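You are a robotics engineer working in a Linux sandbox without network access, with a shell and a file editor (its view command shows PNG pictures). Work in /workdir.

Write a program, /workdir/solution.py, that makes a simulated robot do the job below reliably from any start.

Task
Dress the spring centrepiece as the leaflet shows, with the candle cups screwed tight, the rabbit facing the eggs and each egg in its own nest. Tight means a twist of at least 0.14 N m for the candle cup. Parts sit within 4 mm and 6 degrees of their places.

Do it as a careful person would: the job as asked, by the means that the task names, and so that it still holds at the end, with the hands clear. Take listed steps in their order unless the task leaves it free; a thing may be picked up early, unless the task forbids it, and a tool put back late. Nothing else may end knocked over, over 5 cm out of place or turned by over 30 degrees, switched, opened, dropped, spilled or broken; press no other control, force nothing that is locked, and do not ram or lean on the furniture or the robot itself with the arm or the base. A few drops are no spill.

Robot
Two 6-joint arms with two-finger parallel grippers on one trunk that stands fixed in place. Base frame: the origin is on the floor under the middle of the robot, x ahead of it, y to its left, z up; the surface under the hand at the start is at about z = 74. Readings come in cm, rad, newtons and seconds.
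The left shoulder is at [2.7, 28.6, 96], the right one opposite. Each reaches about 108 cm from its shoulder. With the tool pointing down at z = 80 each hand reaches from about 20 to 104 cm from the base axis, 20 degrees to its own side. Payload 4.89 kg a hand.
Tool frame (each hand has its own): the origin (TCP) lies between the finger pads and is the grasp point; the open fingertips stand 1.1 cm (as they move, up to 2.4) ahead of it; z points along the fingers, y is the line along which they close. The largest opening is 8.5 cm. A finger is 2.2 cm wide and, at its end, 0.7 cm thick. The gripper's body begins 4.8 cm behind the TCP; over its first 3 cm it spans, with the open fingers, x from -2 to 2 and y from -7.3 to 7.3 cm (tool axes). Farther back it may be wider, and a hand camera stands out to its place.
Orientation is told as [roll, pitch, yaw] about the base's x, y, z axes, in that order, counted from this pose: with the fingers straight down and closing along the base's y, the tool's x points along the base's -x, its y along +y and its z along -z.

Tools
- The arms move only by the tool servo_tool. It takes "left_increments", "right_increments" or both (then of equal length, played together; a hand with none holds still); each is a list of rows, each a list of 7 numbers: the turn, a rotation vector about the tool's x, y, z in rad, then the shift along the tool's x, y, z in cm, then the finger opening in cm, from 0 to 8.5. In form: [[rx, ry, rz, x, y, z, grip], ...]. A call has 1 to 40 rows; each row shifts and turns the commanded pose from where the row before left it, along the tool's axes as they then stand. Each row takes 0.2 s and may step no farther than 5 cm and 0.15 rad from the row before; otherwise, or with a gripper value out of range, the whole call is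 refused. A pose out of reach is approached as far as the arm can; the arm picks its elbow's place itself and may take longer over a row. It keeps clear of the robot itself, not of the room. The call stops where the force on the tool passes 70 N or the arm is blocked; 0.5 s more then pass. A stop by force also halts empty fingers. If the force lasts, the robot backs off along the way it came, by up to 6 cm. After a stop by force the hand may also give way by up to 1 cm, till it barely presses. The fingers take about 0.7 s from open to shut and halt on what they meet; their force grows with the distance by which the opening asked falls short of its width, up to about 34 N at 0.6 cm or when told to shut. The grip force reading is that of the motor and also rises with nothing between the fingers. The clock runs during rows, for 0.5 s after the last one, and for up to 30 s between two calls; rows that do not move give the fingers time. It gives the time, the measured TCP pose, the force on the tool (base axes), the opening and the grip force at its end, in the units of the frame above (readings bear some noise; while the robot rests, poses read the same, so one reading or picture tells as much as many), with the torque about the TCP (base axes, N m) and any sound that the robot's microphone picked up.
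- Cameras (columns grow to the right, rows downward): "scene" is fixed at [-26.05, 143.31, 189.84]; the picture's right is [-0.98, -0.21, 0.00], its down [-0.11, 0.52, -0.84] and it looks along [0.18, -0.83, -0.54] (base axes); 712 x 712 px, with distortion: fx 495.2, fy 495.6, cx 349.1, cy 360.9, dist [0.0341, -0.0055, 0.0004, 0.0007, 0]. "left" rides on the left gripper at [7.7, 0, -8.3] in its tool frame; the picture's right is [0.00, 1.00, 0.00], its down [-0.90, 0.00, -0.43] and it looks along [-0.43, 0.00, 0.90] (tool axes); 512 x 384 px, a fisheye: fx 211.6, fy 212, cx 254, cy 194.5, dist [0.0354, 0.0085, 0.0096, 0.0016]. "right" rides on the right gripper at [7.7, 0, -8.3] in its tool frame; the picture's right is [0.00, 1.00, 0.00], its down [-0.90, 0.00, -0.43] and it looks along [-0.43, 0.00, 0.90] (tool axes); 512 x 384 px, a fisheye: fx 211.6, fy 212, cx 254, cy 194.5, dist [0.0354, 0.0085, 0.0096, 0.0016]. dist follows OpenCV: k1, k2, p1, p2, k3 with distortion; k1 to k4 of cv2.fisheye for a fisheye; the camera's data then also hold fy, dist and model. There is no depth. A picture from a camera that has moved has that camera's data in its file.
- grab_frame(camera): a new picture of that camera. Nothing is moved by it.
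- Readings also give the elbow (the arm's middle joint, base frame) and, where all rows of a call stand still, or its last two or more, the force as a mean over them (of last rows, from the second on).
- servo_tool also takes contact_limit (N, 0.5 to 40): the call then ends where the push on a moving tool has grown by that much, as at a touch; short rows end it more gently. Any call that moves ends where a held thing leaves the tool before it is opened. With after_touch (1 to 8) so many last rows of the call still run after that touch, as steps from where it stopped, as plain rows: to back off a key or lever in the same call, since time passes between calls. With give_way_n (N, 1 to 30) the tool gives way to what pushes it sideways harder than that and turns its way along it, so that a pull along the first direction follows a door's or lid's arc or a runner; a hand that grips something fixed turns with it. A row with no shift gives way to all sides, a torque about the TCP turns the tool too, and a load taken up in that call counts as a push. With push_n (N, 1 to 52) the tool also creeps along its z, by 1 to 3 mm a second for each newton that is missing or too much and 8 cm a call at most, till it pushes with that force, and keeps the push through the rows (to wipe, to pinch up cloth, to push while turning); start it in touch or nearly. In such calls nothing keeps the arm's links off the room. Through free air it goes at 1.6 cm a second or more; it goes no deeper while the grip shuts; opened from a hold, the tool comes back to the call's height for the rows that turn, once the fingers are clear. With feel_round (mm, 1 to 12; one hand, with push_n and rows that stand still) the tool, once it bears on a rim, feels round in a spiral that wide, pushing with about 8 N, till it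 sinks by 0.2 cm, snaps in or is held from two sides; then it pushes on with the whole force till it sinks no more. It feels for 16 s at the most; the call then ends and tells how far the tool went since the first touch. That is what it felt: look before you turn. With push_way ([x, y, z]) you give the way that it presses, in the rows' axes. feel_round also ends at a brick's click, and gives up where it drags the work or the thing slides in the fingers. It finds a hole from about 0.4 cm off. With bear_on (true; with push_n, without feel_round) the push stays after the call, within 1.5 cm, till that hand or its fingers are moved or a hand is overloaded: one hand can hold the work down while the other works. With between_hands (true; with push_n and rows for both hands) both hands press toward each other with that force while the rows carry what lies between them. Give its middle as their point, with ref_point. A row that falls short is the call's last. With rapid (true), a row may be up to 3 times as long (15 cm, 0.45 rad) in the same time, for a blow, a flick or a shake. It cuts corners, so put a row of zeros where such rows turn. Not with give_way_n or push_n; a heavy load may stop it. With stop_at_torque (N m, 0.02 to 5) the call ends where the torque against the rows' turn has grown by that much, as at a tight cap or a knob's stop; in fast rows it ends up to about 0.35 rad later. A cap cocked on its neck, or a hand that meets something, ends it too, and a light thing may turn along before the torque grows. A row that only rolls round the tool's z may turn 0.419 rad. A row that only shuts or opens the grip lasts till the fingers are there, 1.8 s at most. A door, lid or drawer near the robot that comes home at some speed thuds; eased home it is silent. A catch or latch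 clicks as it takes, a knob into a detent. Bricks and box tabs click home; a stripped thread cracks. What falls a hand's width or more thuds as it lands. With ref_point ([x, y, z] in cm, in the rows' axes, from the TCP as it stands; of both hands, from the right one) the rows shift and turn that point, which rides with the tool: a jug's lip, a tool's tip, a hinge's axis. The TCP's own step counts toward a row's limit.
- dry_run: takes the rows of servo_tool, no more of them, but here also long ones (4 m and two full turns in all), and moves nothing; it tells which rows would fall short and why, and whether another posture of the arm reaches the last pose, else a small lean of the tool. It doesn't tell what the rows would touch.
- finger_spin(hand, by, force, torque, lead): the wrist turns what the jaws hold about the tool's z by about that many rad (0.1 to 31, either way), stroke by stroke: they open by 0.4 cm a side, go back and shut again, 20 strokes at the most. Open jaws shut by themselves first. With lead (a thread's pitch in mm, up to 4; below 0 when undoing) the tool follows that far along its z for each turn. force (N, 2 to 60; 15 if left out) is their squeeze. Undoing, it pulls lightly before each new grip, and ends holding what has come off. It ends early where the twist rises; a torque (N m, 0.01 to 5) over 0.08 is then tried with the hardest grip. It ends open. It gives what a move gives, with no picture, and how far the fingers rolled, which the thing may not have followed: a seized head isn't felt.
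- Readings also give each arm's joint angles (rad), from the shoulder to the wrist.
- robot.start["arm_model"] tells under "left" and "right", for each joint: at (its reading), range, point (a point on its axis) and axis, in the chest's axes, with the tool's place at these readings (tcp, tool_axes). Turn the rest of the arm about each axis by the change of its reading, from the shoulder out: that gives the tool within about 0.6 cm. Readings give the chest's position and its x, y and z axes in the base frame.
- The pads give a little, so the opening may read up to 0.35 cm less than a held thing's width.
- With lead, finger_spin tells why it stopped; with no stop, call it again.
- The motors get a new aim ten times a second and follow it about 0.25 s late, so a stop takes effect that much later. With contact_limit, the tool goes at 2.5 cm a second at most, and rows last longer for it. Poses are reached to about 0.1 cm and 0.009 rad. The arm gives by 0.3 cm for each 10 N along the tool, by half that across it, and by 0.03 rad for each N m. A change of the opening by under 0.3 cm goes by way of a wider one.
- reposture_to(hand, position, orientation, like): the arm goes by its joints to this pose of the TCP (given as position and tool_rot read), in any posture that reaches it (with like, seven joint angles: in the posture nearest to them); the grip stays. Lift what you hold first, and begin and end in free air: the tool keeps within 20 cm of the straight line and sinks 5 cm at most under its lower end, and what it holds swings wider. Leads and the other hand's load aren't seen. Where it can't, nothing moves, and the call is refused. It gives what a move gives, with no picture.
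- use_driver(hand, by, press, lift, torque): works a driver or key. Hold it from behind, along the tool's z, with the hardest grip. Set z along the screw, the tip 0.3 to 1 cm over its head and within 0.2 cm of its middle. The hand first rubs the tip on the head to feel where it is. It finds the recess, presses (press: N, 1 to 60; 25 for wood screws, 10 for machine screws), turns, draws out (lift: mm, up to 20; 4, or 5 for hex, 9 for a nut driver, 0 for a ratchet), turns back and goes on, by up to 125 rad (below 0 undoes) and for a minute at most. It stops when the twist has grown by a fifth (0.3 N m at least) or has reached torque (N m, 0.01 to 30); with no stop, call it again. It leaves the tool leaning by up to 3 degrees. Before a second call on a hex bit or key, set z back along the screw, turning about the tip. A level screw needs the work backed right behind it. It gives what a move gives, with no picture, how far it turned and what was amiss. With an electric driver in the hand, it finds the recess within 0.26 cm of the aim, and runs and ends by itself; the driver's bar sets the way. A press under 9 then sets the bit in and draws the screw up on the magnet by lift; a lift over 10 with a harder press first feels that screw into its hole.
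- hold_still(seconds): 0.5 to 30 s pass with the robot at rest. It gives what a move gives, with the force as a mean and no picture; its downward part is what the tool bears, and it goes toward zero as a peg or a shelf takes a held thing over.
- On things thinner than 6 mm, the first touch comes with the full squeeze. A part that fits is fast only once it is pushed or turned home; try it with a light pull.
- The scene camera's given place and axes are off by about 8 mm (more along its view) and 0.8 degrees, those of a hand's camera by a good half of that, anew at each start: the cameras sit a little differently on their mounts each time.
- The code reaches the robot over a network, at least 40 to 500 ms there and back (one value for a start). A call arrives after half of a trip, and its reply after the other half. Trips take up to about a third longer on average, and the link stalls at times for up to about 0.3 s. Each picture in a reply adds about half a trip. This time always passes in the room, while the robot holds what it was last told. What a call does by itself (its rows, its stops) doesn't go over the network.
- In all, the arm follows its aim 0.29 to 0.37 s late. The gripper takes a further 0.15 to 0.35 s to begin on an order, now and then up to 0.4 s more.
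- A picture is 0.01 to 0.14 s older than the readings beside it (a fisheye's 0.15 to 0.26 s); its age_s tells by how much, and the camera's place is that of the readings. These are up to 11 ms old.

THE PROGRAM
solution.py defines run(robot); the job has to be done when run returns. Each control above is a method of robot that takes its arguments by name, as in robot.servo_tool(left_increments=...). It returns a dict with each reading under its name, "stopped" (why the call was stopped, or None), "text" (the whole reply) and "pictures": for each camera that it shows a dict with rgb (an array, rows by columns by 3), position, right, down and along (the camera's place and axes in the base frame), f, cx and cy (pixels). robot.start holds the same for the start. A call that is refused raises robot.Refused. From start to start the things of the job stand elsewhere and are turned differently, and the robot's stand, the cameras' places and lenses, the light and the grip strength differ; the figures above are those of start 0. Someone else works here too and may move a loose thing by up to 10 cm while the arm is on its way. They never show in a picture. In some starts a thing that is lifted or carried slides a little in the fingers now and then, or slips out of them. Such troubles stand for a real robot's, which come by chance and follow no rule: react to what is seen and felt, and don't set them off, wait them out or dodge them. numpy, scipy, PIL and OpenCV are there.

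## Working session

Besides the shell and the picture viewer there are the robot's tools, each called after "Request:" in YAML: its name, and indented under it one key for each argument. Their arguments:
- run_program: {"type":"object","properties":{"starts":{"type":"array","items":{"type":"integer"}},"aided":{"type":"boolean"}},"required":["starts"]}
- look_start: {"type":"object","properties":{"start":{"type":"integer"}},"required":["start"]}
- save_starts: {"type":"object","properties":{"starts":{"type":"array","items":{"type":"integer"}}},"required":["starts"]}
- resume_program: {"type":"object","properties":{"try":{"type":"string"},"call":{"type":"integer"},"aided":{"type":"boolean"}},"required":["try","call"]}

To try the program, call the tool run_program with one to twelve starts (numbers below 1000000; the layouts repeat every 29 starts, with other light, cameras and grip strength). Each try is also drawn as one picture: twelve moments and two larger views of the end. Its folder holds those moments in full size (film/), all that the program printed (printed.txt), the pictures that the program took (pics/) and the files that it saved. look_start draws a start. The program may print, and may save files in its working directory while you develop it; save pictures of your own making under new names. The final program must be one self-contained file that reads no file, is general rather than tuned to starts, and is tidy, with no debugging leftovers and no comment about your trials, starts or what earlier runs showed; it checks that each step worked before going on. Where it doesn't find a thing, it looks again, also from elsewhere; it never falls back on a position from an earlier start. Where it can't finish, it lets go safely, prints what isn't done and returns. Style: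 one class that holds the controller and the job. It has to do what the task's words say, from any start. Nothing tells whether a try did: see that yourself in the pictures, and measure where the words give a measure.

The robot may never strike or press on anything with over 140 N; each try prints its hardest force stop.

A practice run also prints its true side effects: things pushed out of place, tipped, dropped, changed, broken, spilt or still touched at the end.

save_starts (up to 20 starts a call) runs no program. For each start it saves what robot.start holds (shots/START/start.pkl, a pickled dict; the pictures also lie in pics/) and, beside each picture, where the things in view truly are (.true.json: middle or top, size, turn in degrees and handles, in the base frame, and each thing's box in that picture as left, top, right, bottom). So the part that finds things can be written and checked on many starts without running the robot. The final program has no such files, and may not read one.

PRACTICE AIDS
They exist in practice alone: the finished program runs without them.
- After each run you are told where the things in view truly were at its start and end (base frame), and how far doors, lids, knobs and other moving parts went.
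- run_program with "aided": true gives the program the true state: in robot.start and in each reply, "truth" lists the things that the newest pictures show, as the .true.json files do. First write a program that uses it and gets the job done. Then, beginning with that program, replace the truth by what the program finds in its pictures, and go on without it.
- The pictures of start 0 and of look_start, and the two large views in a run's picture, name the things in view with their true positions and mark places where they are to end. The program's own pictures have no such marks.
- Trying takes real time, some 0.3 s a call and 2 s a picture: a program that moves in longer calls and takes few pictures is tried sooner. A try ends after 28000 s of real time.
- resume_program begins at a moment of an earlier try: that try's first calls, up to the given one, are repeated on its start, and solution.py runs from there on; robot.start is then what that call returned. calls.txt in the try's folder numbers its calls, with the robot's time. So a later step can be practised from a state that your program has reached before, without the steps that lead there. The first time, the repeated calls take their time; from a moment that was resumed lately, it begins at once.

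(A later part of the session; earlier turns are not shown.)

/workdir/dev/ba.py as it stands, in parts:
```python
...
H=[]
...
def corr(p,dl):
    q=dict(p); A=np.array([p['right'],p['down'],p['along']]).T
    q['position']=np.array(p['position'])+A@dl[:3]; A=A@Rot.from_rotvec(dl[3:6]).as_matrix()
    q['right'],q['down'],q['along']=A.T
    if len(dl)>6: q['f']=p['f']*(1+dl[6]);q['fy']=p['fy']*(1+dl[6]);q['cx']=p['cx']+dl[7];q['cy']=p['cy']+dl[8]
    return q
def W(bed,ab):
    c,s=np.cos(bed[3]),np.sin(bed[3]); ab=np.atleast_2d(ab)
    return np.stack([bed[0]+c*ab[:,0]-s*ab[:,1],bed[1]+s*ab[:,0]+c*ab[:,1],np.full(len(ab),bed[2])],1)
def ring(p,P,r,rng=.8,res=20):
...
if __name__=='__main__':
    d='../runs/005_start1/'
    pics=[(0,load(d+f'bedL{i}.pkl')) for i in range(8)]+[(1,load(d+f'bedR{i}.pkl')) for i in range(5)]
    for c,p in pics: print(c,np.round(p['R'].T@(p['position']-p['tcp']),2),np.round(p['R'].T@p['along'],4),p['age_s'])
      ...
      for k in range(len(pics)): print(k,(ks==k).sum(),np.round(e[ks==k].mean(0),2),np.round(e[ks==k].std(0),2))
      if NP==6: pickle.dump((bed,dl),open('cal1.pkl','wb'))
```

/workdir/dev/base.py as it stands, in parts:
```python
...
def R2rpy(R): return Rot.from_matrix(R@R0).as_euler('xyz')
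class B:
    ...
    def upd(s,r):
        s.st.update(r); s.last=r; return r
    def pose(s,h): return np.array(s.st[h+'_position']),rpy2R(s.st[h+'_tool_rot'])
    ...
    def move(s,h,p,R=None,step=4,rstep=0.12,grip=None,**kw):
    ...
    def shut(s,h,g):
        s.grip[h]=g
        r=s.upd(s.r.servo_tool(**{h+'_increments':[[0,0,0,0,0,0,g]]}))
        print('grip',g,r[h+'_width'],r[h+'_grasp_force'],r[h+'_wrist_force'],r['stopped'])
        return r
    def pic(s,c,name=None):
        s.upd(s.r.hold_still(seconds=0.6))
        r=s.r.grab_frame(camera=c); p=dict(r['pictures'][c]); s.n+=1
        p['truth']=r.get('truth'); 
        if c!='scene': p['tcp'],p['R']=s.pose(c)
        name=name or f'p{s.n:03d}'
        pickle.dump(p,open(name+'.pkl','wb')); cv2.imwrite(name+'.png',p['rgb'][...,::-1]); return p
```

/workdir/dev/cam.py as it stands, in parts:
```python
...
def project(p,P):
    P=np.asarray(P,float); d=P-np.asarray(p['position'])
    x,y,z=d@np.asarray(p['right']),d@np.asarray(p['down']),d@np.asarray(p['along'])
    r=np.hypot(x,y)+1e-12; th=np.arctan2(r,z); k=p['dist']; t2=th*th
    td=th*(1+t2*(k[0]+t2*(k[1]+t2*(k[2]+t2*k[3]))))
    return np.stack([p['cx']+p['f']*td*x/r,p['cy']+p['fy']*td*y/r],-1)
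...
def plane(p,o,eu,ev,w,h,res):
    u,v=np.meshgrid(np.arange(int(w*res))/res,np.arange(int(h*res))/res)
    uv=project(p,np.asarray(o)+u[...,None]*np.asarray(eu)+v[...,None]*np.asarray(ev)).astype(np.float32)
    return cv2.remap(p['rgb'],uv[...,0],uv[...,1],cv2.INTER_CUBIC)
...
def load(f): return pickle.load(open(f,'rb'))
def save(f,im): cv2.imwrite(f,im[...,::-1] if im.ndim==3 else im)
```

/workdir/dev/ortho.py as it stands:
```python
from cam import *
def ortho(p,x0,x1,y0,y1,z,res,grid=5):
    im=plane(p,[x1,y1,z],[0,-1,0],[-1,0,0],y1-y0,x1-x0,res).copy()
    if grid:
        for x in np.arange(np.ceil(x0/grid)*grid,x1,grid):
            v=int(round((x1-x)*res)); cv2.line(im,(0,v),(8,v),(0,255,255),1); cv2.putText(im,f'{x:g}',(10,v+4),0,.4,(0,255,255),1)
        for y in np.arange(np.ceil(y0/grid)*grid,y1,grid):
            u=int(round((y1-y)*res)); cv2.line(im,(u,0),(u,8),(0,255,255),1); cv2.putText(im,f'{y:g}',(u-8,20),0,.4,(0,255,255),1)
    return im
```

Request:
run_program:
  starts: [1]
  aided: true

```text
start 1: the program ran to its end; ended at 115 s after 79 calls; force stops 0; side effects: cp fence1 is still touched; picture: runs/006_start1/film.png
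truly, at the start (base frame, cm): moss bed middle [60.7, 3.9, 76.0], turned -92.0 degrees; picket fence middle [61.9, 34.1, 78.7], turned -83.0 degrees; picket fence middle [67.4, 34.8, 78.7], turned -83.0 degrees; picket fence middle [72.8, 35.4, 78.7], turned -83.0 degrees; wooden carrot middle [54.1, -19.8, 78.5], turned -100.0 degrees; boxwood ball middle [65.7, -40.6, 75.8], turned 141.0 degrees; wooden carrot middle [59.2, -20.7, 78.5], turned -100.0 degrees; boxwood ball middle [42.7, -18.9, 75.8], turned -15.0 degrees; wooden carrot middle [64.4, -21.6, 78.5], turned -100.0 degrees; boxwood ball middle [80.0, -28.0, 75.8], turned 113.0 degrees; wooden carrot middle [69.5, -22.5, 78.5], turned -100.0 degrees; boxwood ball middle [74.9, -20.3, 75.8], turned -172.0 degrees; wooden egg middle [44.6, -27.0, 76.4], turned 99.0 degrees; wooden egg middle [44.2, -1.7, 76.4], turned 167.0 degrees; wooden egg middle [50.7, -41.9, 76.4], turned -119.0 degrees; wooden egg middle [45.5, -8.2, 76.4], turned -89.0 degrees
truly, at the end (base frame, cm): moss bed middle [60.7, 3.9, 76.0], turned -92.0 degrees; picket fence middle [61.9, 34.1, 78.7], turned -83.0 degrees; picket fence middle [68.6, 3.6, 79.9], turned -92.0 degrees; picket fence middle [72.8, 35.4, 78.7], turned -83.0 degrees; wooden carrot middle [54.1, -19.8, 78.5], turned -100.0 degrees; boxwood ball middle [65.7, -40.6, 75.8], turned 141.0 degrees; wooden carrot middle [59.2, -20.7, 78.5], turned -100.0 degrees; boxwood ball middle [42.7, -18.9, 75.8], turned -15.0 degrees; wooden carrot middle [64.4, -21.6, 78.5], turned -100.0 degrees; boxwood ball middle [80.0, -28.0, 75.8], turned 113.0 degrees; wooden carrot middle [69.5, -22.5, 78.5], turned -100.0 degrees; boxwood ball middle [74.9, -20.3, 75.8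], turned -172.0 degrees; wooden egg middle [44.6, -27.0, 76.4], turned 99.0 degrees; wooden egg middle [44.2, -1.7, 76.4], turned 167.0 degrees; wooden egg middle [50.7, -41.9, 76.4], turned -119.0 degrees; wooden egg middle [45.5, -8.2, 76.4], turned -89.0 degrees
ngles: [0.175, 0.126, 0.0, 1.808, 1.932, 1.576, 0.175]
right_elbow: [11.0, -40.54, 138.15]
left joints allow a turn about the tool's z of: [1.745, -4.189]
chest position: [0.0, -0.02, 96.02]
chest axes: [[1.0, 0.0, 0.0], [0.0, 1.0, 0.0], [0.0, 0.0, 1.0]]
stopped in row 13 (left hand): the force on the tool changed by as much as was asked; the commanded pose now lies on the row's line, as far along as the tool got
t: 110.9
left_position: [68.57, 3.54, 82.15]
left_tool_rot: [-0.003, 0.012, -1.597]
left_wrist_force: [1.1, 0.5, 0.5]
left_mean force: [-0.48, 1.19, 7.81]
left_moment: [-0.01, -0.01, -0.03]
left_width: 0.8
left_grasp_force: 27.8
left_joint angles: [0.37, 0.752, 0.0, 1.372, 2.117, 1.581, -1.225]
left_elbow: [32.84, 30.76, 126.96]
right_position: [54.88, -19.91, 100.01]
right_tool_rot: [-0.005, 0.0, 0.0]
right_wrist_force: [0.2, -0.8, 0.1]
right_mean force: [0.19, 0.08, -0.03]
right_moment: [0.0, 0.01, 0.01]
right_width: 8.55
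right_grasp_force: 0.0
right_joint angles: [0.175, 0.126, 0.0, 1.808, 1.932, 1.576, 0.175]
right_elbow: [11.0, -40.54, 138.15]
left joints allow a turn about the tool's z of: [1.745, -4.189]
the left tool went since the first touch: [-0.02, -0.1, 0.0]
chest position: [0.0, -0.02, 96.02]
chest axes: [[1.0, 0.0, 0.0], [0.0, 1.0, 0.0], [0.0, 0.0, 1.0]]
stopped in row 3 (left hand): it sank and bears again, or is held from two sides; the commanded pose is now the measured one
[{'name': 'picket fence', 'centre': [61.9, 34.1, 78.7], 'size': [10.0, 0.8, 7.4], 'yaw': -83.0, 'tilt': 0, 'foot_top_z': [75.0, 82.4]}, {'name': 'picket fence', 'centre': [68.6, 3.6, 78.9], 'size': [10.0, 0.8, 7.4], 'yaw': -91.0, 'tilt': 0, 'foot_top_z': [75.2, 82.7]}, {'name': 'picket fence', 'centre': [72.8, 35.4, 78.7], 'size': [10.0, 0.8, 7.4], 'yaw': -83.0, 'tilt': 0, 'foot_top_z': [75.0, 82.4]}]
[{'name': 'picket fence', 'centre': [61.9, 34.1, 78.7], 'size': [10.0, 0.8, 7.4], 'yaw': -83.0, 'tilt': 0, 'foot_top_z': [75.0, 82.4]}, {'name': 'picket fence', 'centre': [68.6, 3.6, 78.9], 'size': [10.0, 0.8, 7.4], 'yaw': -92.0, 'tilt': 0, 'foot_top_z': [75.2, 82.7]}, {'name': 'picket fence', 'centre': [72.8, 35.4, 78.7], 'size': [10.0, 0.8, 7.4], 'yaw': -83.0, 'tilt': 0, 'foot_top_z': [75.0, 82.4]}]
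move left [68.57  3.54 82.65] err [-0.01  0.    0.03] [0. 0. 0.] F [0.0, 0.0, -0.4] M [0.0, 0.02, 0.01] w 0.8 None t 113.6 []
move left [68.57  3.54 83.15] err [ 0.   -0.01 -0.04] [ 0.002 -0.    -0.   ] F [-1.3, 1.2, 0.2] M [0.08, 0.02, -0.04] w 0.8 None t 114.9 []
```

```bash
cd /workdir/dev; grep -E "^(move|grip|\{)" ../runs/006_start1/printed.txt | tail -n +16 | cut -c1-700; sed -i 's/005_start1/006_start1/' ba.py; python3 ba.py | head -44;  python3 - <<'E'
from ba import *
d='../runs/006_start1/'
t=[cv2.imread(d+f'fen{i}.png') for i in (0,1,3,5,7,9)]
cv2.imwrite('a.png',np.vstack([np.hstack(t[:3]),np.hstack(t[3:])]))
E
```

```text
{'stopped': None, 'text': 'right hand would fall short: row 1 (row 1: joint 3 at its end (1 is at the shoulder); short by 39.9 cm and 0.0 rad; no clear posture reaches the last pose from here)', 'right hand would fall short': 'row 1 (row 1: joint 3 at its end (1 is at the shoulder); short by 39.9 cm and 0.0 rad; no clear posture reaches the last pose from here)', 'truth': [{'name': 'moss bed', 'centre': [60.7, 3.9, 76.0], 'size': [36.6, 20.6, 4.1], 'yaw': -92.0, 'tilt': 0, 'foot_top_z': [74.0, 78.1]}, {'name': 'picket fence', 'centre': [61.9, 34.1, 78.7], 'size': [10.0, 0.8, 7.4], 'yaw': -83.0, 'tilt': 0, 'foot_top_z': [75.0, 82.4]}, {'name': 'picket fence', 'centre': [67.4, 34.8, 78.7], 'si
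{'stopped': None, 'text': 'every row is in reach', 'every row is in reach': '', 'truth': [{'name': 'moss bed', 'centre': [60.7, 3.9, 76.0], 'size': [36.6, 20.6, 4.1], 'yaw': -92.0, 'tilt': 0, 'foot_top_z': [74.0, 78.1]}, {'name': 'picket fence', 'centre': [61.9, 34.1, 78.7], 'size': [10.0, 0.8, 7.4], 'yaw': -83.0, 'tilt': 0, 'foot_top_z': [75.0, 82.4]}, {'name': 'picket fence', 'centre': [67.4, 34.8, 78.7], 'size': [10.0, 0.8, 7.4], 'yaw': -83.0, 'tilt': 0, 'foot_top_z': [75.0, 82.4]}, {'name': 'picket fence', 'centre': [72.8, 35.4, 78.7], 'size': [10.0, 0.8, 7.4], 'yaw': -83.0, 'tilt': 0, 'foot_top_z': [75.0, 82.4]}, {'name': 'wooden carrot', 'centre': [54.1, -19.8, 78.5], 'size': [1.8, 1.8
move right [ 55 -20 100] err [-0.02 -0.02 -0.1 ] [ 0.007 -0.002  0.   ] F [-0.1, -0.4, -0.2] M [0.0, 0.04, -0.01] w 8.55 None t 59.8 []
move left [67.4 34.8 95. ] err [-0.12  0.27  0.08] [0.002 0.    0.002] F [-0.4, 0.6, -1.1] M [0.03, -0.03, 0.0] w 8.51 None t 63.9 []
move left [67.4 34.8 87. ] err [ 0.02 -0.03  0.02] [0.002 0.    0.002] F [0.4, 0.3, 0.0] M [-0.01, 0.0, 0.02] w 3.0 None t 67.2 []
move left [67.4 34.8 82. ] err [-0.01 -0.02 -0.01] [0.002 0.    0.002] F [-0.7, -0.3, 0.1] M [-0.01, 0.02, 0.01] w 3.0 None t 70.2 []
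grip 0 0.8 27.7 [0.5, -0.8, 0.6] None
move left [67.4 34.8 86. ] err [-0.02 -0.02 -0.04] [0.002 0.    0.002] F [-0.6, 0.7, -0.5] M [-0.01, 0.01, 0.0] w 0.8 None t 74.8 []
move left [ 67.4  34.8 100. ] err [-0.03 -0.02 -0.01] [ 0.002  0.    -0.001] F [0.6, 0.4, 0.0] M [0.02, -0.01, -0.01] w 0.8 None t 77.8 []
move left [ 60  12 100] err [-0.03  0.03 -0.03] [-0.002  0.    -0.007] F [-0.9, 0.7, 0.4] M [-0.01, -0.01, 0.01] w 0.8 None t 81.2 []
move right [60 -8 97] err [ 0.13  0.09 -0.01] [ 0.002 -0.    -0.001] F [-0.2, 0.5, -0.8] M [-0.01, -0.01, 0.0] w 8.55 None t 86.5 []
move left [ 60  12 100] err [ 0.01  0.05 -0.1 ] [-0.003  0.003 -0.003] F [-0.5, -0.4, -0.2] M [-0.03, -0.01, -0.03] w 0.8 None t 89.8 []
move right [ 55 -20 100] err [-0.13  0.1   0.02] [-0.005  0.    -0.002] F [-0.6, -0.3, 0.3] M [0.01, 0.03, 0.01] w 8.55 None t 95.2 []
move left [68.59  3.66 87.  ] err [ 0.   -0.08  0.15] [ 0.003 -0.007 -0.001] F [-0.2, 0.9, -0.7] M [0.04, -0.01, 0.01] w 0.8 None t 97.5 []
move left [68.59  3.66 80.  ] err [-0.02  0.01  2.15] [ 0.001  0.002 -0.   ] F [0.4, -0.1, 0.0] M [-0.05, 0.0, 0.03] w 0.8 stopped in row 13 (left hand): the force on the tool changed by as much as was asked; the commanded pose now lies on the row's line, as far along as the tool got t 102.1 []
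move left [68.57  3.54 82.65] err [-0.01  0.    0.03] [0. 0. 0.] F [0.0, 0.0, -0.4] M [0.0, 0.02, 0.01] w 0.8 None t 113.6 []
move left [68.57  3.54 83.15] err [ 0.   -0.01 -0.04] [ 0.002 -0.    -0.   ] F [-1.3, 1.2, 0.2] M [0.08, 0.02, -0.04] w 0.8 None t 114.9 []
0 [ 7.7  -0.12 -8.23] [-0.4291  0.001   0.9032] 0.241
0 [ 7.73 -0.14 -8.23] [-4.296e-01  7.000e-04  9.031e-01] 0.231
0 [ 7.61 -0.08 -8.25] [-4.289e-01  3.000e-04  9.033e-01] 0.234
0 [ 7.81  0.   -8.24] [-0.4313  0.0017  0.9021] 0.234
0 [ 7.74 -0.11 -8.27] [-0.4285  0.0015  0.9036] 0.227
0 [ 7.72 -0.1  -8.2 ] [-4.293e-01  6.000e-04  9.031e-01] 0.254
0 [ 7.74 -0.13 -8.23] [-4.294e-01  7.000e-04  9.030e-01] 0.234
0 [ 7.7  -0.11 -8.23] [-4.287e-01  2.000e-04  9.034e-01] 0.253
1 [ 7.54  0.04 -8.38] [-4.296e-01  8.000e-04  9.030e-01] 0.193
1 [ 7.52  0.08 -8.37] [-4.279e-01 -4.000e-04  9.038e-01] 0.197
1 [ 7.68  0.18 -8.36] [-0.429  -0.0012  0.9033] 0.18
1 [ 7.6  -0.13 -8.35] [-0.4313  0.0013  0.9021] 0.2
1 [ 7.52  0.07 -8.36] [-0.4291  0.0012  0.9032] 0.192
196 0.468130970873505 0.12271362383754081 [ 6.03346840e+01  3.93768141e+00  7.67781648e+01 -2.79874683e-02]
223 0.43502474490306353 0.13059681075138485 [ 6.02797498e+01  3.90081757e+00  7.67946546e+01 -2.85329288e-02]
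224 0.43498616588164185 0.12796301583252045 [ 6.02787352e+01  3.90003324e+00  7.67933517e+01 -2.85170564e-02]
[[-0.1537 -0.4548  0.2208 -0.0052 -0.0035  0.0041]
 [ 0.0801 -0.3315  0.4601 -0.0041  0.0039 -0.0066]]
[[  8.3    15.19    8.29  -15.188]
 [  8.303   6.789   8.299  -6.804]
 [  8.294   4.192   8.298  -4.207]
 [  3.906  14.895   3.904 -14.895]
 [ -6.182  14.889  -6.172 -14.887]
 [ -1.588  12.192  -1.586 -12.195]
 [ -2.389   6.244  -2.386  -6.25 ]
 [ -6.186   9.398  -6.186  -9.375]
 [ -6.182   3.115  -6.185  -3.105]] [ 2.60143305e+00 -2.23532103e-04]
0 19 [-0.06 -0.07] [0.07 0.05]
1 18 [0.25 0.08] [0.06 0.07]
2 16 [ 0.32 -0.81] [0.09 0.37]
3 16 [-1.16  0.12] [0.29 0.18]
4 19 [0.1  0.23] [0.04 0.06]
5 19 [-0.29  0.07] [0.17 0.11]
6 18 [-0.05  0.01] [0.13 0.07]
7 11 [ 0.13 -0.18] [0.09 0.09]
8 19 [0.03 0.01] [0.06 0.09]
9 18 [-0.13 -0.13] [0.11 0.11]
10 16 [-0.36  0.87] [0.13 0.26]
11 16 [ 1.17 -0.18] [0.14 0.14]
12 19 [ 0.02 -0.04] [0.05 0.05]
196 0.4568503537650428 0.10948079280207423 [ 6.03205837e+01  3.93036210e+00  7.67807547e+01 -2.74375232e-02]
223 0.4297442317004851 0.12817139259082921 [ 6.02682384e+01  3.89475742e+00  7.67937146e+01 -2.82004670e-02]
224 0.42912074558594254 0.13103563349810088 [ 6.02675716e+01  3.89457124e+00  7.67942338e+01 -2.82939634e-02]
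[[-1.8270e-01 -4.7140e-01  1.6020e-01 -3.8000e-03 -9.5000e-03  4.0000e-03
```

View /workdir/dev/a.png

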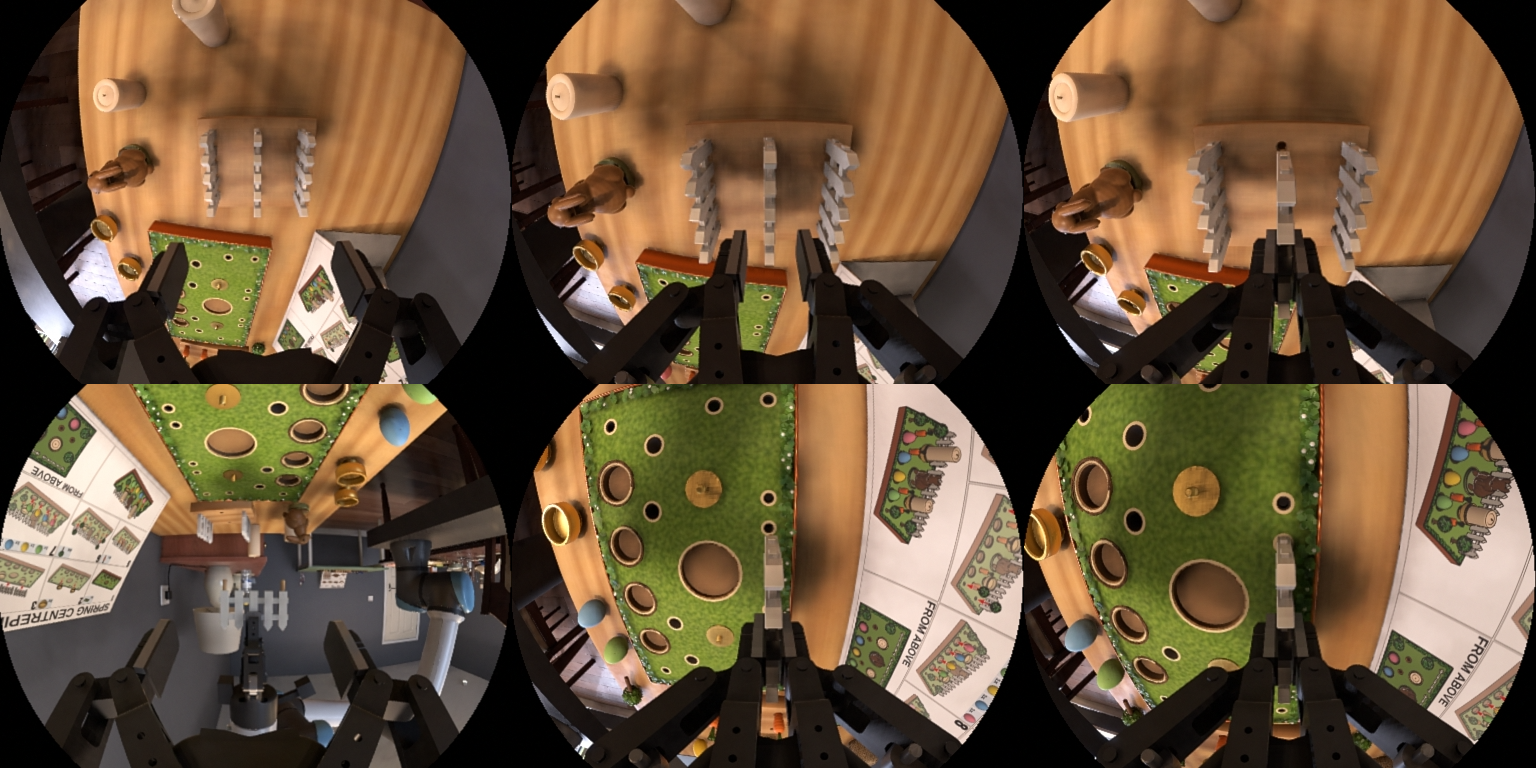

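```bash
cd /workdir/dev; cat > ba2.py <<'E'
from ba import *
d='../runs/006_start1/'
pics=[(0,load(d+f'bedL{i}.pkl')) for i in range(8)]+[(1,load(d+f'bedR{i}.pkl')) for i in range(5)]
bed,dl=load('cal1.pkl')
h0=np.array([[8.3,15.2],[8.3,6.8],[8.3,4.2],[3.9,14.9],[-6.2,14.9],[-1.6,12.2],[-2.4,6.25],[-6.2,9.39],[-6.2,3.11]]); h0=np.r_[h0,h0*[1,-1],[[2.6,0]]]
obs=[]
for k,(c,p) in enumerate(pics):
    q=corr(p,dl[c])
    for j,P in enumerate(W(bed,h0)):
        Q,s=ring(q,P,H[j,2],.4)
        if s>.65: obs.append((k,j,project(q,Q)))
ks=np.array([o[0] for o in obs])
def cam(p,dl,mode):
    q=dict(p)
    A=np.array([p['right'],p['down'],p['along']]).T; c=np.array(p['position'])
    if 'tool' in mode:
        A=p['R']@np.array([[0,1,0],[-.9031,0,-.4294],[-.4294,0,.9031]]).T; c=p['tcp']+p['R']@[7.7,0,-8.3]
    c=c+A@dl[:3]
    if 'nomount' not in mode: A=A@Rot.from_rotvec(dl[3:6]).as_matrix()
    if 'base' in mode: A=Rot.from_rotvec(dl[6:9]).as_matrix()@A
    if 'shift' in mode: c=c+dl[9:12]
    q['position']=c;q['right'],q['down'],q['along']=A.T
    return q
for mode in ['','tool','shift','base','base shift','base nomount shift','tool base shift','tool shift']:
    def f(x):
        b=x[:4];dl=x[4:28].reshape(2,12);hh=x[28:].reshape(-1,2)
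        Pw=W(b,hh); qs=[project(cam(p,dl[c],mode),Pw) for c,p in pics]
        return np.concatenate([np.concatenate([qs[k][j]-uv for k,j,uv in obs]),[100*(hh[0,0]-8.3),100*hh[:,1].mean(),100*(hh[:9,0]-hh[9:18,0]).mean()],dl.ravel()*.01])
    r=least_squares(f,np.r_[bed,np.zeros(24),h0.ravel()],loss='soft_l1',f_scale=.3)
    e=f(r.x)[:2*len(obs)].reshape(-1,2)
    print(repr(mode),np.sqrt((e**2).mean()).round(3),r.x[:4].round(4),r.x[28:30]); print(np.round(r.x[4:28].reshape(2,12),4).tolist())
    print('  ',[np.round(e[ks==k].mean(0),1).tolist() for k in range(len(pics))])
E
python3 ba2.py
```

```text
'' 0.438 [ 6.02926e+01  3.91010e+00  7.67932e+01 -2.87000e-02] [ 8.3        15.18748325]
[[-0.1367, -0.4541, 0.232, -0.0057, -0.0036, 0.0041, 0.0, 0.0, 0.0, 0.0, -0.0, 0.0], [0.0948, -0.3202, 0.4706, -0.0041, 0.0038, -0.0066, 0.0, 0.0, 0.0, -0.0, -0.0, 0.0]]
   [[-0.1, -0.1], [0.2, 0.1], [0.4, -1.0], [-1.4, 0.2], [0.1, 0.2], [-0.3, 0.1], [-0.0, 0.0], [0.1, -0.2], [0.0, 0.0], [-0.1, -0.1], [-0.3, 0.8], [1.0, -0.2], [0.0, -0.0]]
'tool' 0.137 [ 6.02497e+01  3.90290e+00  7.68344e+01 -2.79000e-02] [ 8.3        15.18995417]
[[-0.2872, -0.5287, 0.2205, -0.0057, -0.0016, 0.0052, -0.0, -0.0, -0.0, -0.0, -0.0, 0.0], [0.086, -0.2073, 0.4248, -0.0053, 0.0065, -0.005, 0.0, -0.0, 0.0, 0.0, -0.0, -0.0]]
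   [[-0.1, -0.1], [-0.0, 0.0], [0.3, 0.0], [0.1, 0.2], [0.2, -0.0], [-0.1, -0.0], [-0.2, -0.0], [-0.0, -0.0], [-0.1, 0.0], [-0.1, -0.1], [0.1, 0.0], [0.0, 0.1], [0.1, 0.0]]
'shift' 0.127 [ 6.0279e+01  3.9095e+00  7.6791e+01 -2.8800e-02] [ 8.3        15.19710238]
[[-0.2228, -0.6028, 0.2345, -0.0068, -0.0038, 0.0041, -0.0, -0.0, 0.0, 0.1014, 0.0907, 0.0631], [0.1505, -0.2247, 0.421, -0.0043, 0.0042, -0.0064, -0.0, -0.0, 0.0, -0.0987, -0.0701, -0.0741]]
   [[-0.1, -0.1], [0.2, 0.0], [-0.0, 0.0], [-0.0, -0.1], [0.1, 0.1], [-0.3, 0.1], [-0.0, -0.0], [0.1, -0.1], [0.0, 0.0], [-0.1, -0.0], [0.0, 0.0], [0.0, -0.0], [0.0, 0.0]]
'base' 0.171 [ 6.02869e+01  3.85090e+00  7.67911e+01 -2.87000e-02] [ 8.3        15.19020348]
[[-0.2023, -0.4864, 0.2273, -0.0028, -0.0051, 0.0053, 0.0011, -0.0044, 0.0019, -0.0, -0.0, 0.0], [0.0331, -0.3141, 0.4778, -0.0072, 0.0089, -0.006, -0.0049, 0.0038, -0.0011, -0.0, 0.0, 0.0]]
   [[0.0, -0.2], [0.2, 0.0], [0.0, 0.1], [-0.1, 0.1], [0.1, 0.1], [-0.3, 0.1], [-0.0, 0.0], [0.1, -0.2], [0.0, 0.1], [-0.2, -0.1], [0.0, -0.2], [0.1, -0.0], [0.0, 0.0]]
'base shift' 0.115 [ 6.03255e+01  3.87010e+00  7.68075e+01 -2.89000e-02] [ 8.3       15.2032438]
[[-0.2612, -0.5768, 0.2311, -0.0056, -0.0028, 0.0058, -0.0014, -0.0015, 0.0011, 0.1077, 0.0851, 0.0688], [0.1159, -0.1991, 0.4198, -0.003, 0.0059, -0.0067, -0.0015, -0.0021, -0.001, -0.1053, -0.0723, -0.0604]]
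   [[-0.0, -0.1], [0.2, 0.0], [0.0, 0.0], [-0.0, 0.0], [0.1, 0.1], [-0.3, 0.1], [-0.1, 0.0], [-0.0, -0.2], [0.0, 0.0], [-0.1, -0.0], [0.1, -0.0], [0.0, 0.0], [0.0, 0.0]]
'base nomount shift' 0.2 [ 6.03977e+01  3.85410e+00  7.68065e+01 -2.90000e-02] [ 8.3       15.1855841]
[[-0.2651, -0.4384, 0.2582, -0.0, 0.0, 0.0, -0.0018, -0.0057, -0.0051, 0.0863, 0.0738, 0.0379], [0.1914, -0.1257, 0.454, 0.0, -0.0, 0.0, -0.0001, -0.0042, 0.0065, -0.0804, -0.1166, -0.0613]]
   [[-0.3, -0.1], [0.2, -0.0], [0.0, 0.2], [-0.0, 0.2], [0.1, 0.1], [-0.3, -0.0], [-0.0, -0.0], [0.2, -0.4], [0.4, -0.0], [-0.2, -0.1], [-0.0, 0.2], [-0.0, 0.0], [-0.0, 0.0]]
'tool base shift' 0.132 [ 6.02474e+01  3.90790e+00  7.68376e+01 -2.79000e-02] [ 8.3        15.19143367]
[[-0.2679, -0.5595, 0.2288, -0.0066, -0.0028, 0.0062, 0.0007, 0.001, 0.0015, 0.0243, -0.0134, 0.0269], [0.0735, -0.1967, 0.395, -0.0053, 0.0063, -0.0033, -0.0003, 0.0, 0.0017, -0.0035, 0.0178, -0.0263]]
   [[-0.0, -0.0], [-0.1, 0.0], [0.2, -0.0], [0.1, 0.2], [0.2, -0.0], [-0.1, -0.0], [-0.2, -0.0], [-0.1, -0.0], [0.0, -0.0], [-0.2, -0.1], [0.1, 0.0], [-0.0, 0.1], [0.1, 0.0]]
'tool shift' 0.136 [ 6.02486e+01  3.90450e+00  7.68451e+01 -2.80000e-02] [ 8.3      15.189736]
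[[-0.2831, -0.5414, 0.2374, -0.0059, -0.0016, 0.0052, -0.0, -0.0, -0.0, 0.0014, -0.0016, 0.0295], [0.0877, -0.1953, 0.3987, -0.0053, 0.0064, -0.0049, -0.0, -0.0, 0.0, -0.0029, 0.0032, -0.0186]]
   [[-0.1, -0.0], [-0.0, 0.0], [0.2, -0.0], [0.1, 0.2], [0.2, -0.1], [-0.1, -0.0], [-0.2, -0.0], [-0.0, -0.1], [-0.1, -0.0], [-0.1, -0.1], [0.1, 0.0], [-0.0, 0.1], [0.1, 0.0]]
```

```bash
cd /workdir; cat > dev/cal.py <<'E'
from ortho import *
from scipy.spatial.transform import Rotation as Rot
DL={'left':np.array([-0.2872, -0.5287, 0.2205, -0.0057, -0.0016, 0.0052]),'right':np.array([0.086, -0.2073, 0.4248, -0.0053, 0.0065, -0.005])}
def cload(f,h):
    p=load(f); dl=DL[h]
    A=p['R']@np.array([[0,1,0],[-.9031,0,-.4294],[-.4294,0,.9031]]).T; c=p['tcp']+p['R']@[7.7,0,-8.3]
    p['position']=c+A@dl[:3]; A=A@Rot.from_rotvec(dl[3:6]).as_matrix(); p['right'],p['down'],p['along']=A.T
    return p
def side(p,P,w,z0,z1,res=50,n=None):
    """picture on the upright plane through P that faces the camera"""
    d=np.asarray(P[:2])-p['position'][:2] if n is None else np.array(n,float); d/=np.linalg.norm(d); r=np.array([d[1],-d[0],0])
    im=plane(p,np.array([P[0],P[1],z1])-r*w/2,r,[0,0,-1],w,z1-z0,res).copy()
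    for z in np.arange(np.ceil(z0),z1):
        v=int(round((z1-z)*res)); cv2.line(im,(0,v),(10,v),(0,255,255)); cv2.putText(im,f'{z:g}',(10,v+4),0,.35,(0,255,255),1)
        for k in np.arange(-int(w/2),w/2): cv2.circle(im,(int(round((k+w/2)*res)),v),1,(0,255,255) if k else (255,0,0),-1)
    return im
E
cat dev/base.py > solution.py; cat >> solution.py <<'E'
def run(robot):
    b=B(robot)
    c=np.array([49.5,33.5])
    b.move('left',[55,35,100],[0,0,0])
    for i,yaw in enumerate([-2.7,-2.1,-1.5,-0.9,-0.3,0.3,0.9,1.5,2.1,2.7]):
        d=np.array([np.cos(yaw),np.sin(yaw)])
        b.move('left',[*(c-d*9),88.5],[0,0,yaw]); b.pic('left',f'rab{i}')
    for i,yaw in enumerate([1.57,0]):
        d=np.array([np.cos(yaw),np.sin(yaw)])
        b.move('left',[*(c+d*7),92],[0,0,yaw]); b.pic('left',f'rabtop{i}')
    b.move('left',[62,48,92],[0,0,0]); b.pic('left','cand0')
    b.move('left',[36,46,92],[0,-0.4,0])
    b.move('left',[38,48,82],[0,-0.9,0]); b.pic('left','cand1')
    b.move('left',[36,35,82],[0,-0.9,0]); b.pic('left','rabside')
    b.move('left',[35,13,79.5],[0,-0.9,0]); b.pic('left','cup0')
    b.move('left',[35,-3,80],[0,-0.9,0]); b.pic('left','egg0')
    b.move('left',[36,5,88],[0,-0.3,0]); b.pic('left','cup1')
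    b.move('left',[50,14,86],[0,0,0]); b.pic('left','cup2')
    b.move('left',[43,14,86],[0,0,1.2]); b.pic('left','cup3')
    b.move('left',[55,12,81],[0,-0.3,0]); b.pic('left','stud')
    b.move('left',[50,35,100],[0,0,0])
    b.move('right',[34,-19,95],[0,0,0])
    b.move('right',[34,-19,80],[0,-0.9,0]); b.pic('right','ball0')
    b.move('right',[48,-19,88],[0,0,0]); b.pic('right','ball1')
    b.move('right',[54.1,-19.8,88],[0,0,0],grip=4)
    b.move('right',[54.1,-19.8,80.2],[0,0,0],step=1.5); b.shut('right',0); b.pic('right','car0')
    b.move('right',[54.1,-19.8,86],[0,0,0],step=1.5); b.pic('right','car1')
    b.move('right',[54,-5,100],[0,0,0])
    b.move('left',[54,3,102],[0,-1.1,-1.57]); p=b.pic('left','car2'); print([t for t in p['truth'] if 'carrot' in t['name']])
E
```

```text
(no output)
```

Request:
run_program:
  starts: [1]
  aided: true

```text
start 1: the program ran to its end; ended at 105 s after 85 calls; force stops 0; side effects: cp carrot0 is still touched; picture: runs/007_start1/film.png
truly, at the start (base frame, cm): moss bed middle [60.7, 3.9, 76.0], turned -92.0 degrees; picket fence middle [61.9, 34.1, 78.7], turned -83.0 degrees; picket fence middle [67.4, 34.8, 78.7], turned -83.0 degrees; picket fence middle [72.8, 35.4, 78.7], turned -83.0 degrees; wooden carrot middle [54.1, -19.8, 78.5], turned -100.0 degrees; boxwood ball middle [65.7, -40.6, 75.8], turned 141.0 degrees; wooden carrot middle [59.2, -20.7, 78.5], turned -100.0 degrees; boxwood ball middle [42.7, -18.9, 75.8], turned -15.0 degrees; wooden carrot middle [64.4, -21.6, 78.5], turned -100.0 degrees; boxwood ball middle [80.0, -28.0, 75.8], turned 113.0 degrees; wooden carrot middle [69.5, -22.5, 78.5], turned -100.0 degrees; boxwood ball middle [74.9, -20.3, 75.8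], turned -172.0 degrees; wooden egg middle [44.6, -27.0, 76.4], turned 99.0 degrees; wooden egg middle [44.2, -1.7, 76.4], turned 167.0 degrees; wooden egg middle [50.7, -41.9, 76.4], turned -119.0 degrees; wooden egg middle [45.5, -8.2, 76.4], turned -89.0 degrees
truly, at the end (base frame, cm): moss bed middle [60.7, 3.9, 76.0], turned -92.0 degrees; picket fence middle [61.9, 34.1, 78.7], turned -83.0 degrees; picket fence middle [67.4, 34.8, 78.7], turned -83.0 degrees; picket fence middle [72.8, 35.4, 78.7], turned -83.0 degrees; wooden carrot middle [53.9, -5.0, 98.5], turned -100.0 degrees; boxwood ball middle [65.7, -40.6, 75.8], turned 141.0 degrees; wooden carrot middle [59.2, -20.7, 78.5], turned -100.0 degrees; boxwood ball middle [42.7, -18.9, 75.8], turned -15.0 degrees; wooden carrot middle [64.4, -21.6, 78.5], turned -100.0 degrees; boxwood ball middle [80.0, -28.0, 75.8], turned 113.0 degrees; wooden carrot middle [69.5, -22.5, 78.5], turned -100.0 degrees; boxwood ball middle [74.9, -20.3, 75.8], turned -172.0 degrees; wooden egg middle [44.6, -27.0, 76.4], turned 99.0 degrees; wooden egg middle [44.2, -1.7, 76.4], turned 167.0 degrees; wooden egg middle [50.7, -41.9, 76.4], turned -119.0 degrees; wooden egg middle [45.5, -8.2, 76.4], turned -89.0 degrees
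 [0.02, -0.02, -0.01] w 8.51 None t 57.0 []
move left [35 -3 80] err [ 1.21 49.12 11.24] [ 0.001  0.46  -0.003] F [0.0, -0.4, -0.2] M [0.0, 0.0, 0.03] w 8.51 None t 59.3 []
move left [36  5 88] err [ 0.22 41.13  3.25] [-0.    -0.14  -0.003] F [0.1, -0.2, 0.3] M [-0.01, 0.02, -0.01] w 8.51 None t 61.6 []
move left [50 14 86] err [ 0.02  0.24 -0.03] [-0.     0.001  0.005] F [-0.9, 0.0, 0.0] M [-0.03, -0.03, 0.03] w 8.51 None t 66.4 []
move left [43 14 86] err [-0.08 -0.21 -0.07] [ 0.     0.    -0.004] F [-1.0, 0.6, -0.2] M [0.0, 0.03, 0.01] w 8.51 None t 71.5 []
move left [55 12 81] err [ 0.03 -0.01 -0.06] [0.002 0.    0.005] F [-0.9, 0.0, 0.5] M [0.03, 0.0, 0.0] w 8.51 None t 75.8 []
move left [ 50  35 100] err [ 0.05  0.02 -0.08] [-0.002 -0.002 -0.003] F [0.2, -0.4, 0.1] M [-0.01, -0.01, -0.01] w 8.51 None t 79.6 []
move right [ 34 -19  95] err [ 0.02  0.01 -0.01] [-0.004 -0.002 -0.   ] F [0.0, 0.1, 0.8] M [-0.02, -0.02, 0.0] w 8.55 None t 82.5 []
move right [ 34 -19  80] err [0.04 0.07 4.78] [ 0.004  0.291 -0.001] F [0.1, 0.8, -0.4] M [-0.02, -0.01, -0.02] w 8.55 None t 84.4 []
move right [ 48 -19  88] err [0.   0.12 0.13] [-0.005 -0.002 -0.002] F [0.2, 0.2, -0.3] M [-0.02, -0.02, -0.03] w 8.55 None t 87.7 []
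move right [ 54.1 -19.8  88. ] err [-0.03 -0.03 -0.02] [0.004 0.004 0.007] F [-0.3, 0.5, 0.4] M [-0.01, 0.0, -0.04] w 4.0 None t 90.2 []
move right [ 54.1 -19.8  80.2] err [ 0.03 -0.07 -0.12] [ 0.004 -0.001 -0.002] F [-0.5, 0.3, -0.6] M [0.0, -0.03, 0.02] w 4.0 None t 92.2 []
grip 0 1.77 27.3 [0.0, 0.0, 0.3] None
move right [ 54.1 -19.8  86. ] err [0.04 0.04 0.  ] [-0.005 -0.003 -0.002] F [-0.2, -0.6, 0.2] M [0.03, -0.01, 0.01] w 1.77 None t 96.4 []
move right [ 54  -5 100] err [-0.07 -0.03  0.09] [-0.002  0.005 -0.004] F [-0.9, -0.3, 0.3] M [0.01, 0.02, 0.0] w 1.77 None t 99.8 []
move left [ 54   3 102] err [-0.1  -0.04  0.06] [ 0.001 -0.004 -0.001] F [0.1, 0.3, 0.1] M [-0.01, 0.01, 0.0] w 8.51 None t 103.7 []
[{'name': 'wooden carrot', 'centre': [53.9, -5.0, 98.5], 'size': [1.8, 1.8, 7.5], 'yaw': -100.0, 'tilt': 1, 'foot_top_z': [94.8, 102.3]}, {'name': 'wooden carrot', 'centre': [59.2, -20.7, 78.5], 'size': [1.8, 1.8, 7.5], 'yaw': -100.0, 'tilt': 0, 'foot_top_z': [74.8, 82.3]}, {'name': 'wooden carrot', 'centre': [64.4, -21.6, 78.5], 'size': [1.8, 1.8, 7.5], 'yaw': -100.0, 'tilt': 0, 'foot_top_z': [74.8, 82.3]}, {'name': 'wooden carrot', 'centre': [69.5, -22.5, 78.5], 'size': [1.8, 1.8, 7.5], 'yaw': -100.0, 'tilt': 0, 'foot_top_z': [74.8, 82.3]}]
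```

```bash
cd /workdir/dev; grep -E "^move" ../runs/007_start1/printed.txt | sed -n 14,20p | cut -c1-90; python3 - <<'E'
from cal import *
d='../runs/007_start1/'
L=lambda n:cload(d+n+'.pkl','left'); Rr=lambda n:cload(d+n+'.pkl','right')
a=side(L('car2'),[53.9,-5.0],6,94,104,40)
d6='../runs/006_start1/'
f=side(cload(d6+'fen5.pkl','right'),[60,12],12,92,102,40,n=[0,1])
e=side(Rr('ball0'),[42.7,-18.9],12,72,82,40,n=[np.cos(np.radians(-15)),np.sin(np.radians(-15))])
g=side(Rr('ball0'),[45.5,-8.2],6,72,82,40)
r1=np.hstack([a,f,e,g])
t=[cv2.resize(L(n)['rgb'],(480,360)) for n in ('cand0','cup3','stud')]
t2=[cv2.resize(Rr(n)['rgb'],(480,360)) for n in ('ball1','car0','car1')]
save('a.png',np.vstack([r1,np.hstack(t),np.hstack(t2)]))
E
```

```text
move left [62 48 92] err [-0.05 -0.09  0.1 ] [-0.005 -0.005 -0.   ] F [-0.1, 0.2, 0.6] M [
move left [36 46 92] err [ 0.12  0.08 -0.12] [ 0.002 -0.007 -0.001] F [0.4, 0.1, 0.8] M [-
move left [38 48 82] err [-1.76 -1.77  9.33] [ 0.     0.469 -0.002] F [-0.7, 0.1, 0.2] M [
move left [36 35 82] err [ 0.24 11.22  9.34] [ 0.001  0.469 -0.003] F [0.8, 0.7, -0.5] M [
move left [35.  13.  79.5] err [ 1.24 33.22 11.84] [ 0.001  0.469 -0.003] F [-0.2, 0.5, -0
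move left [35 -3 80] err [ 1.21 49.12 11.24] [ 0.001  0.46  -0.003] F [0.0, -0.4, -0.2] M 
move left [36  5 88] err [ 0.22 41.13  3.25] [-0.    -0.14  -0.003] F [0.1, -0.2, 0.3] M [
```

View /workdir/dev/a.png

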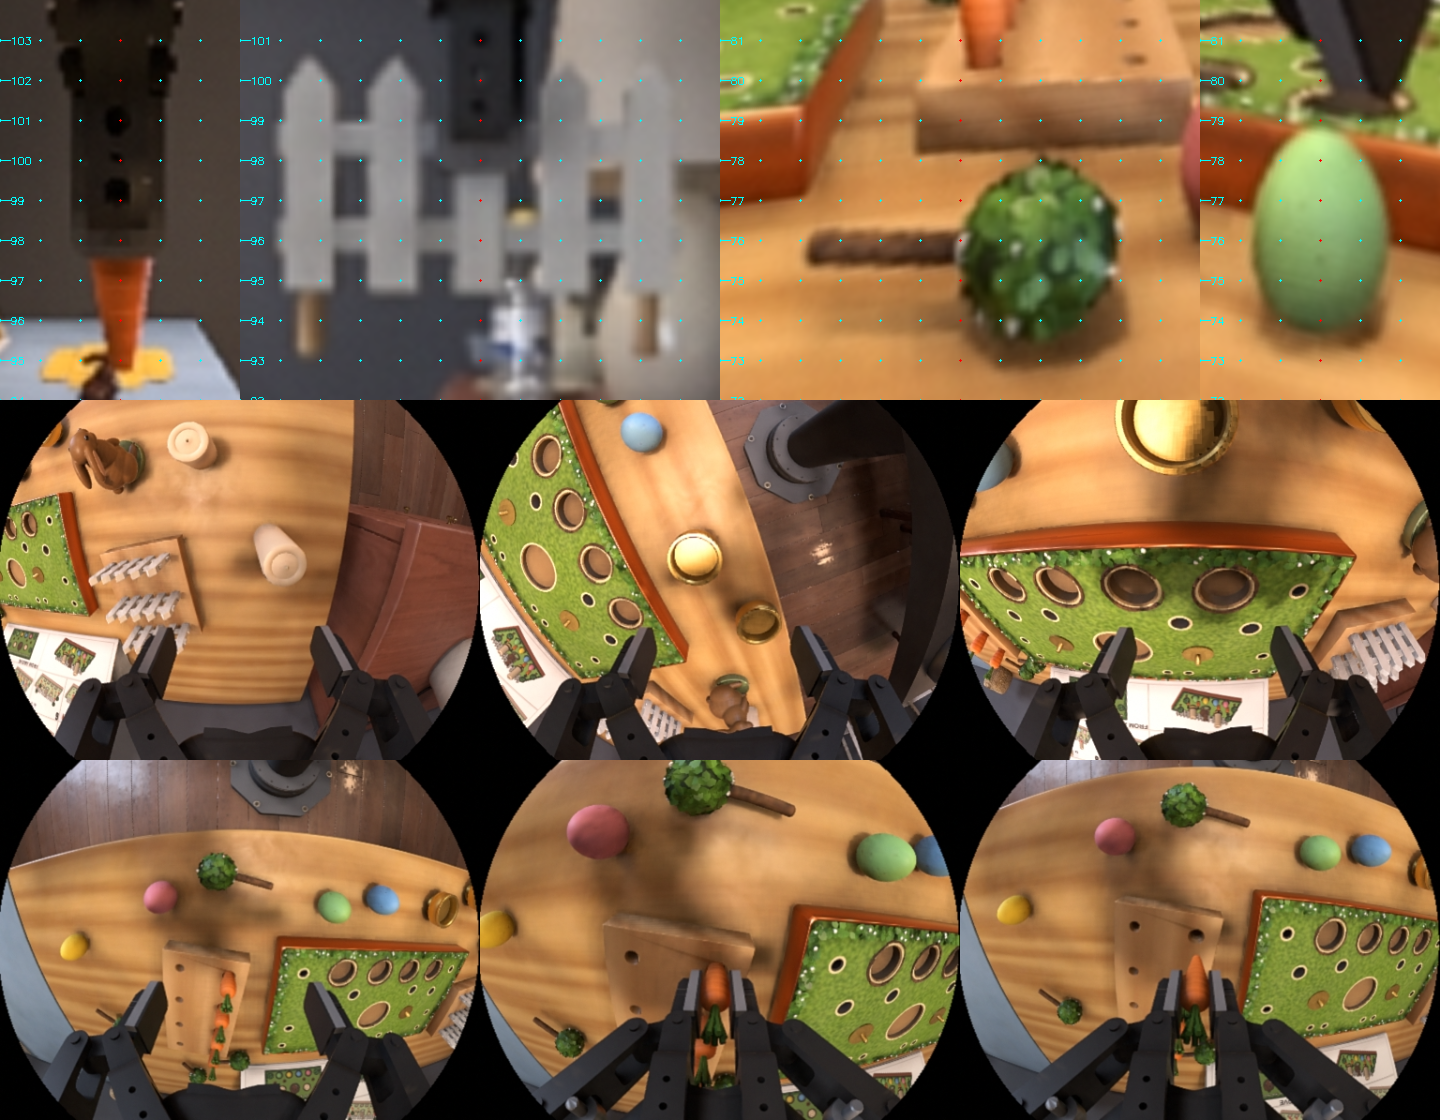

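```bash
cd /workdir; cat dev/base.py > solution.py; cat >> solution.py <<'E'
def run(robot):
    b=B(robot)
    b.move('left',[62,14,96],[0,0,1.5708])
    b.move('right',[62,-10,110],[0,-1.1,1.57])
    for g in (8.5,5,2):
        b.shut('left',g); b.pic('right',f'g{g}')
    b.move('left',[62,14,96],[0,0,0],grip=8.5); b.pic('right','gs')
    b.move('right',[55,-40,100],[0,0,0])
    def hold(h):
        b.upd(robot.hold_still(seconds=0.5)); q,Q=b.pose(h); print('  held',q,np.round(R2rpy(Q),3))
    for tgt,rp in [([70,10,85],[0,0,.5]),([55,-5,85],[0.2,-.2,-.5]),([80,20,90],[0,0,0])]:
        b.move('left',[tgt[0],tgt[1],95],rp); b.move('left',tgt,rp); hold('left')
        for k in range(3): b.move('left',tgt,rp); hold('left')
        b.move('left',np.array(tgt)-[0,0,3],rp,step=1); hold('left')
        b.move('left',[tgt[0],tgt[1],95],rp)
    b.move('left',[47,12,95],[0,0,0])
    b.move('left',[40,13,86],[0,0,0]); b.pic('left','cup0')
    b.move('left',[43.5,0,84],[0,0,1.57]); b.pic('left','cup1')
    b.move('left',[43.5,3,79],[0,-0.6,1.57]); b.pic('left','cup4')
    b.move('left',[49,18,90],[0,-0.3,1.57]); 
    b.move('left',[49,24,82],[0,-0.8,1.2]); b.pic('left','rabside')
    b.move('left',[50,24,95],[0,0,0]); 
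    b.move('left',[62,42,92],[0,-0.6,1.57]); b.pic('left','cand1')
    b.move('left',[62,56,95],[0,0,-1.57]); b.pic('left','cand2')
E
```

```text
(no output)
```

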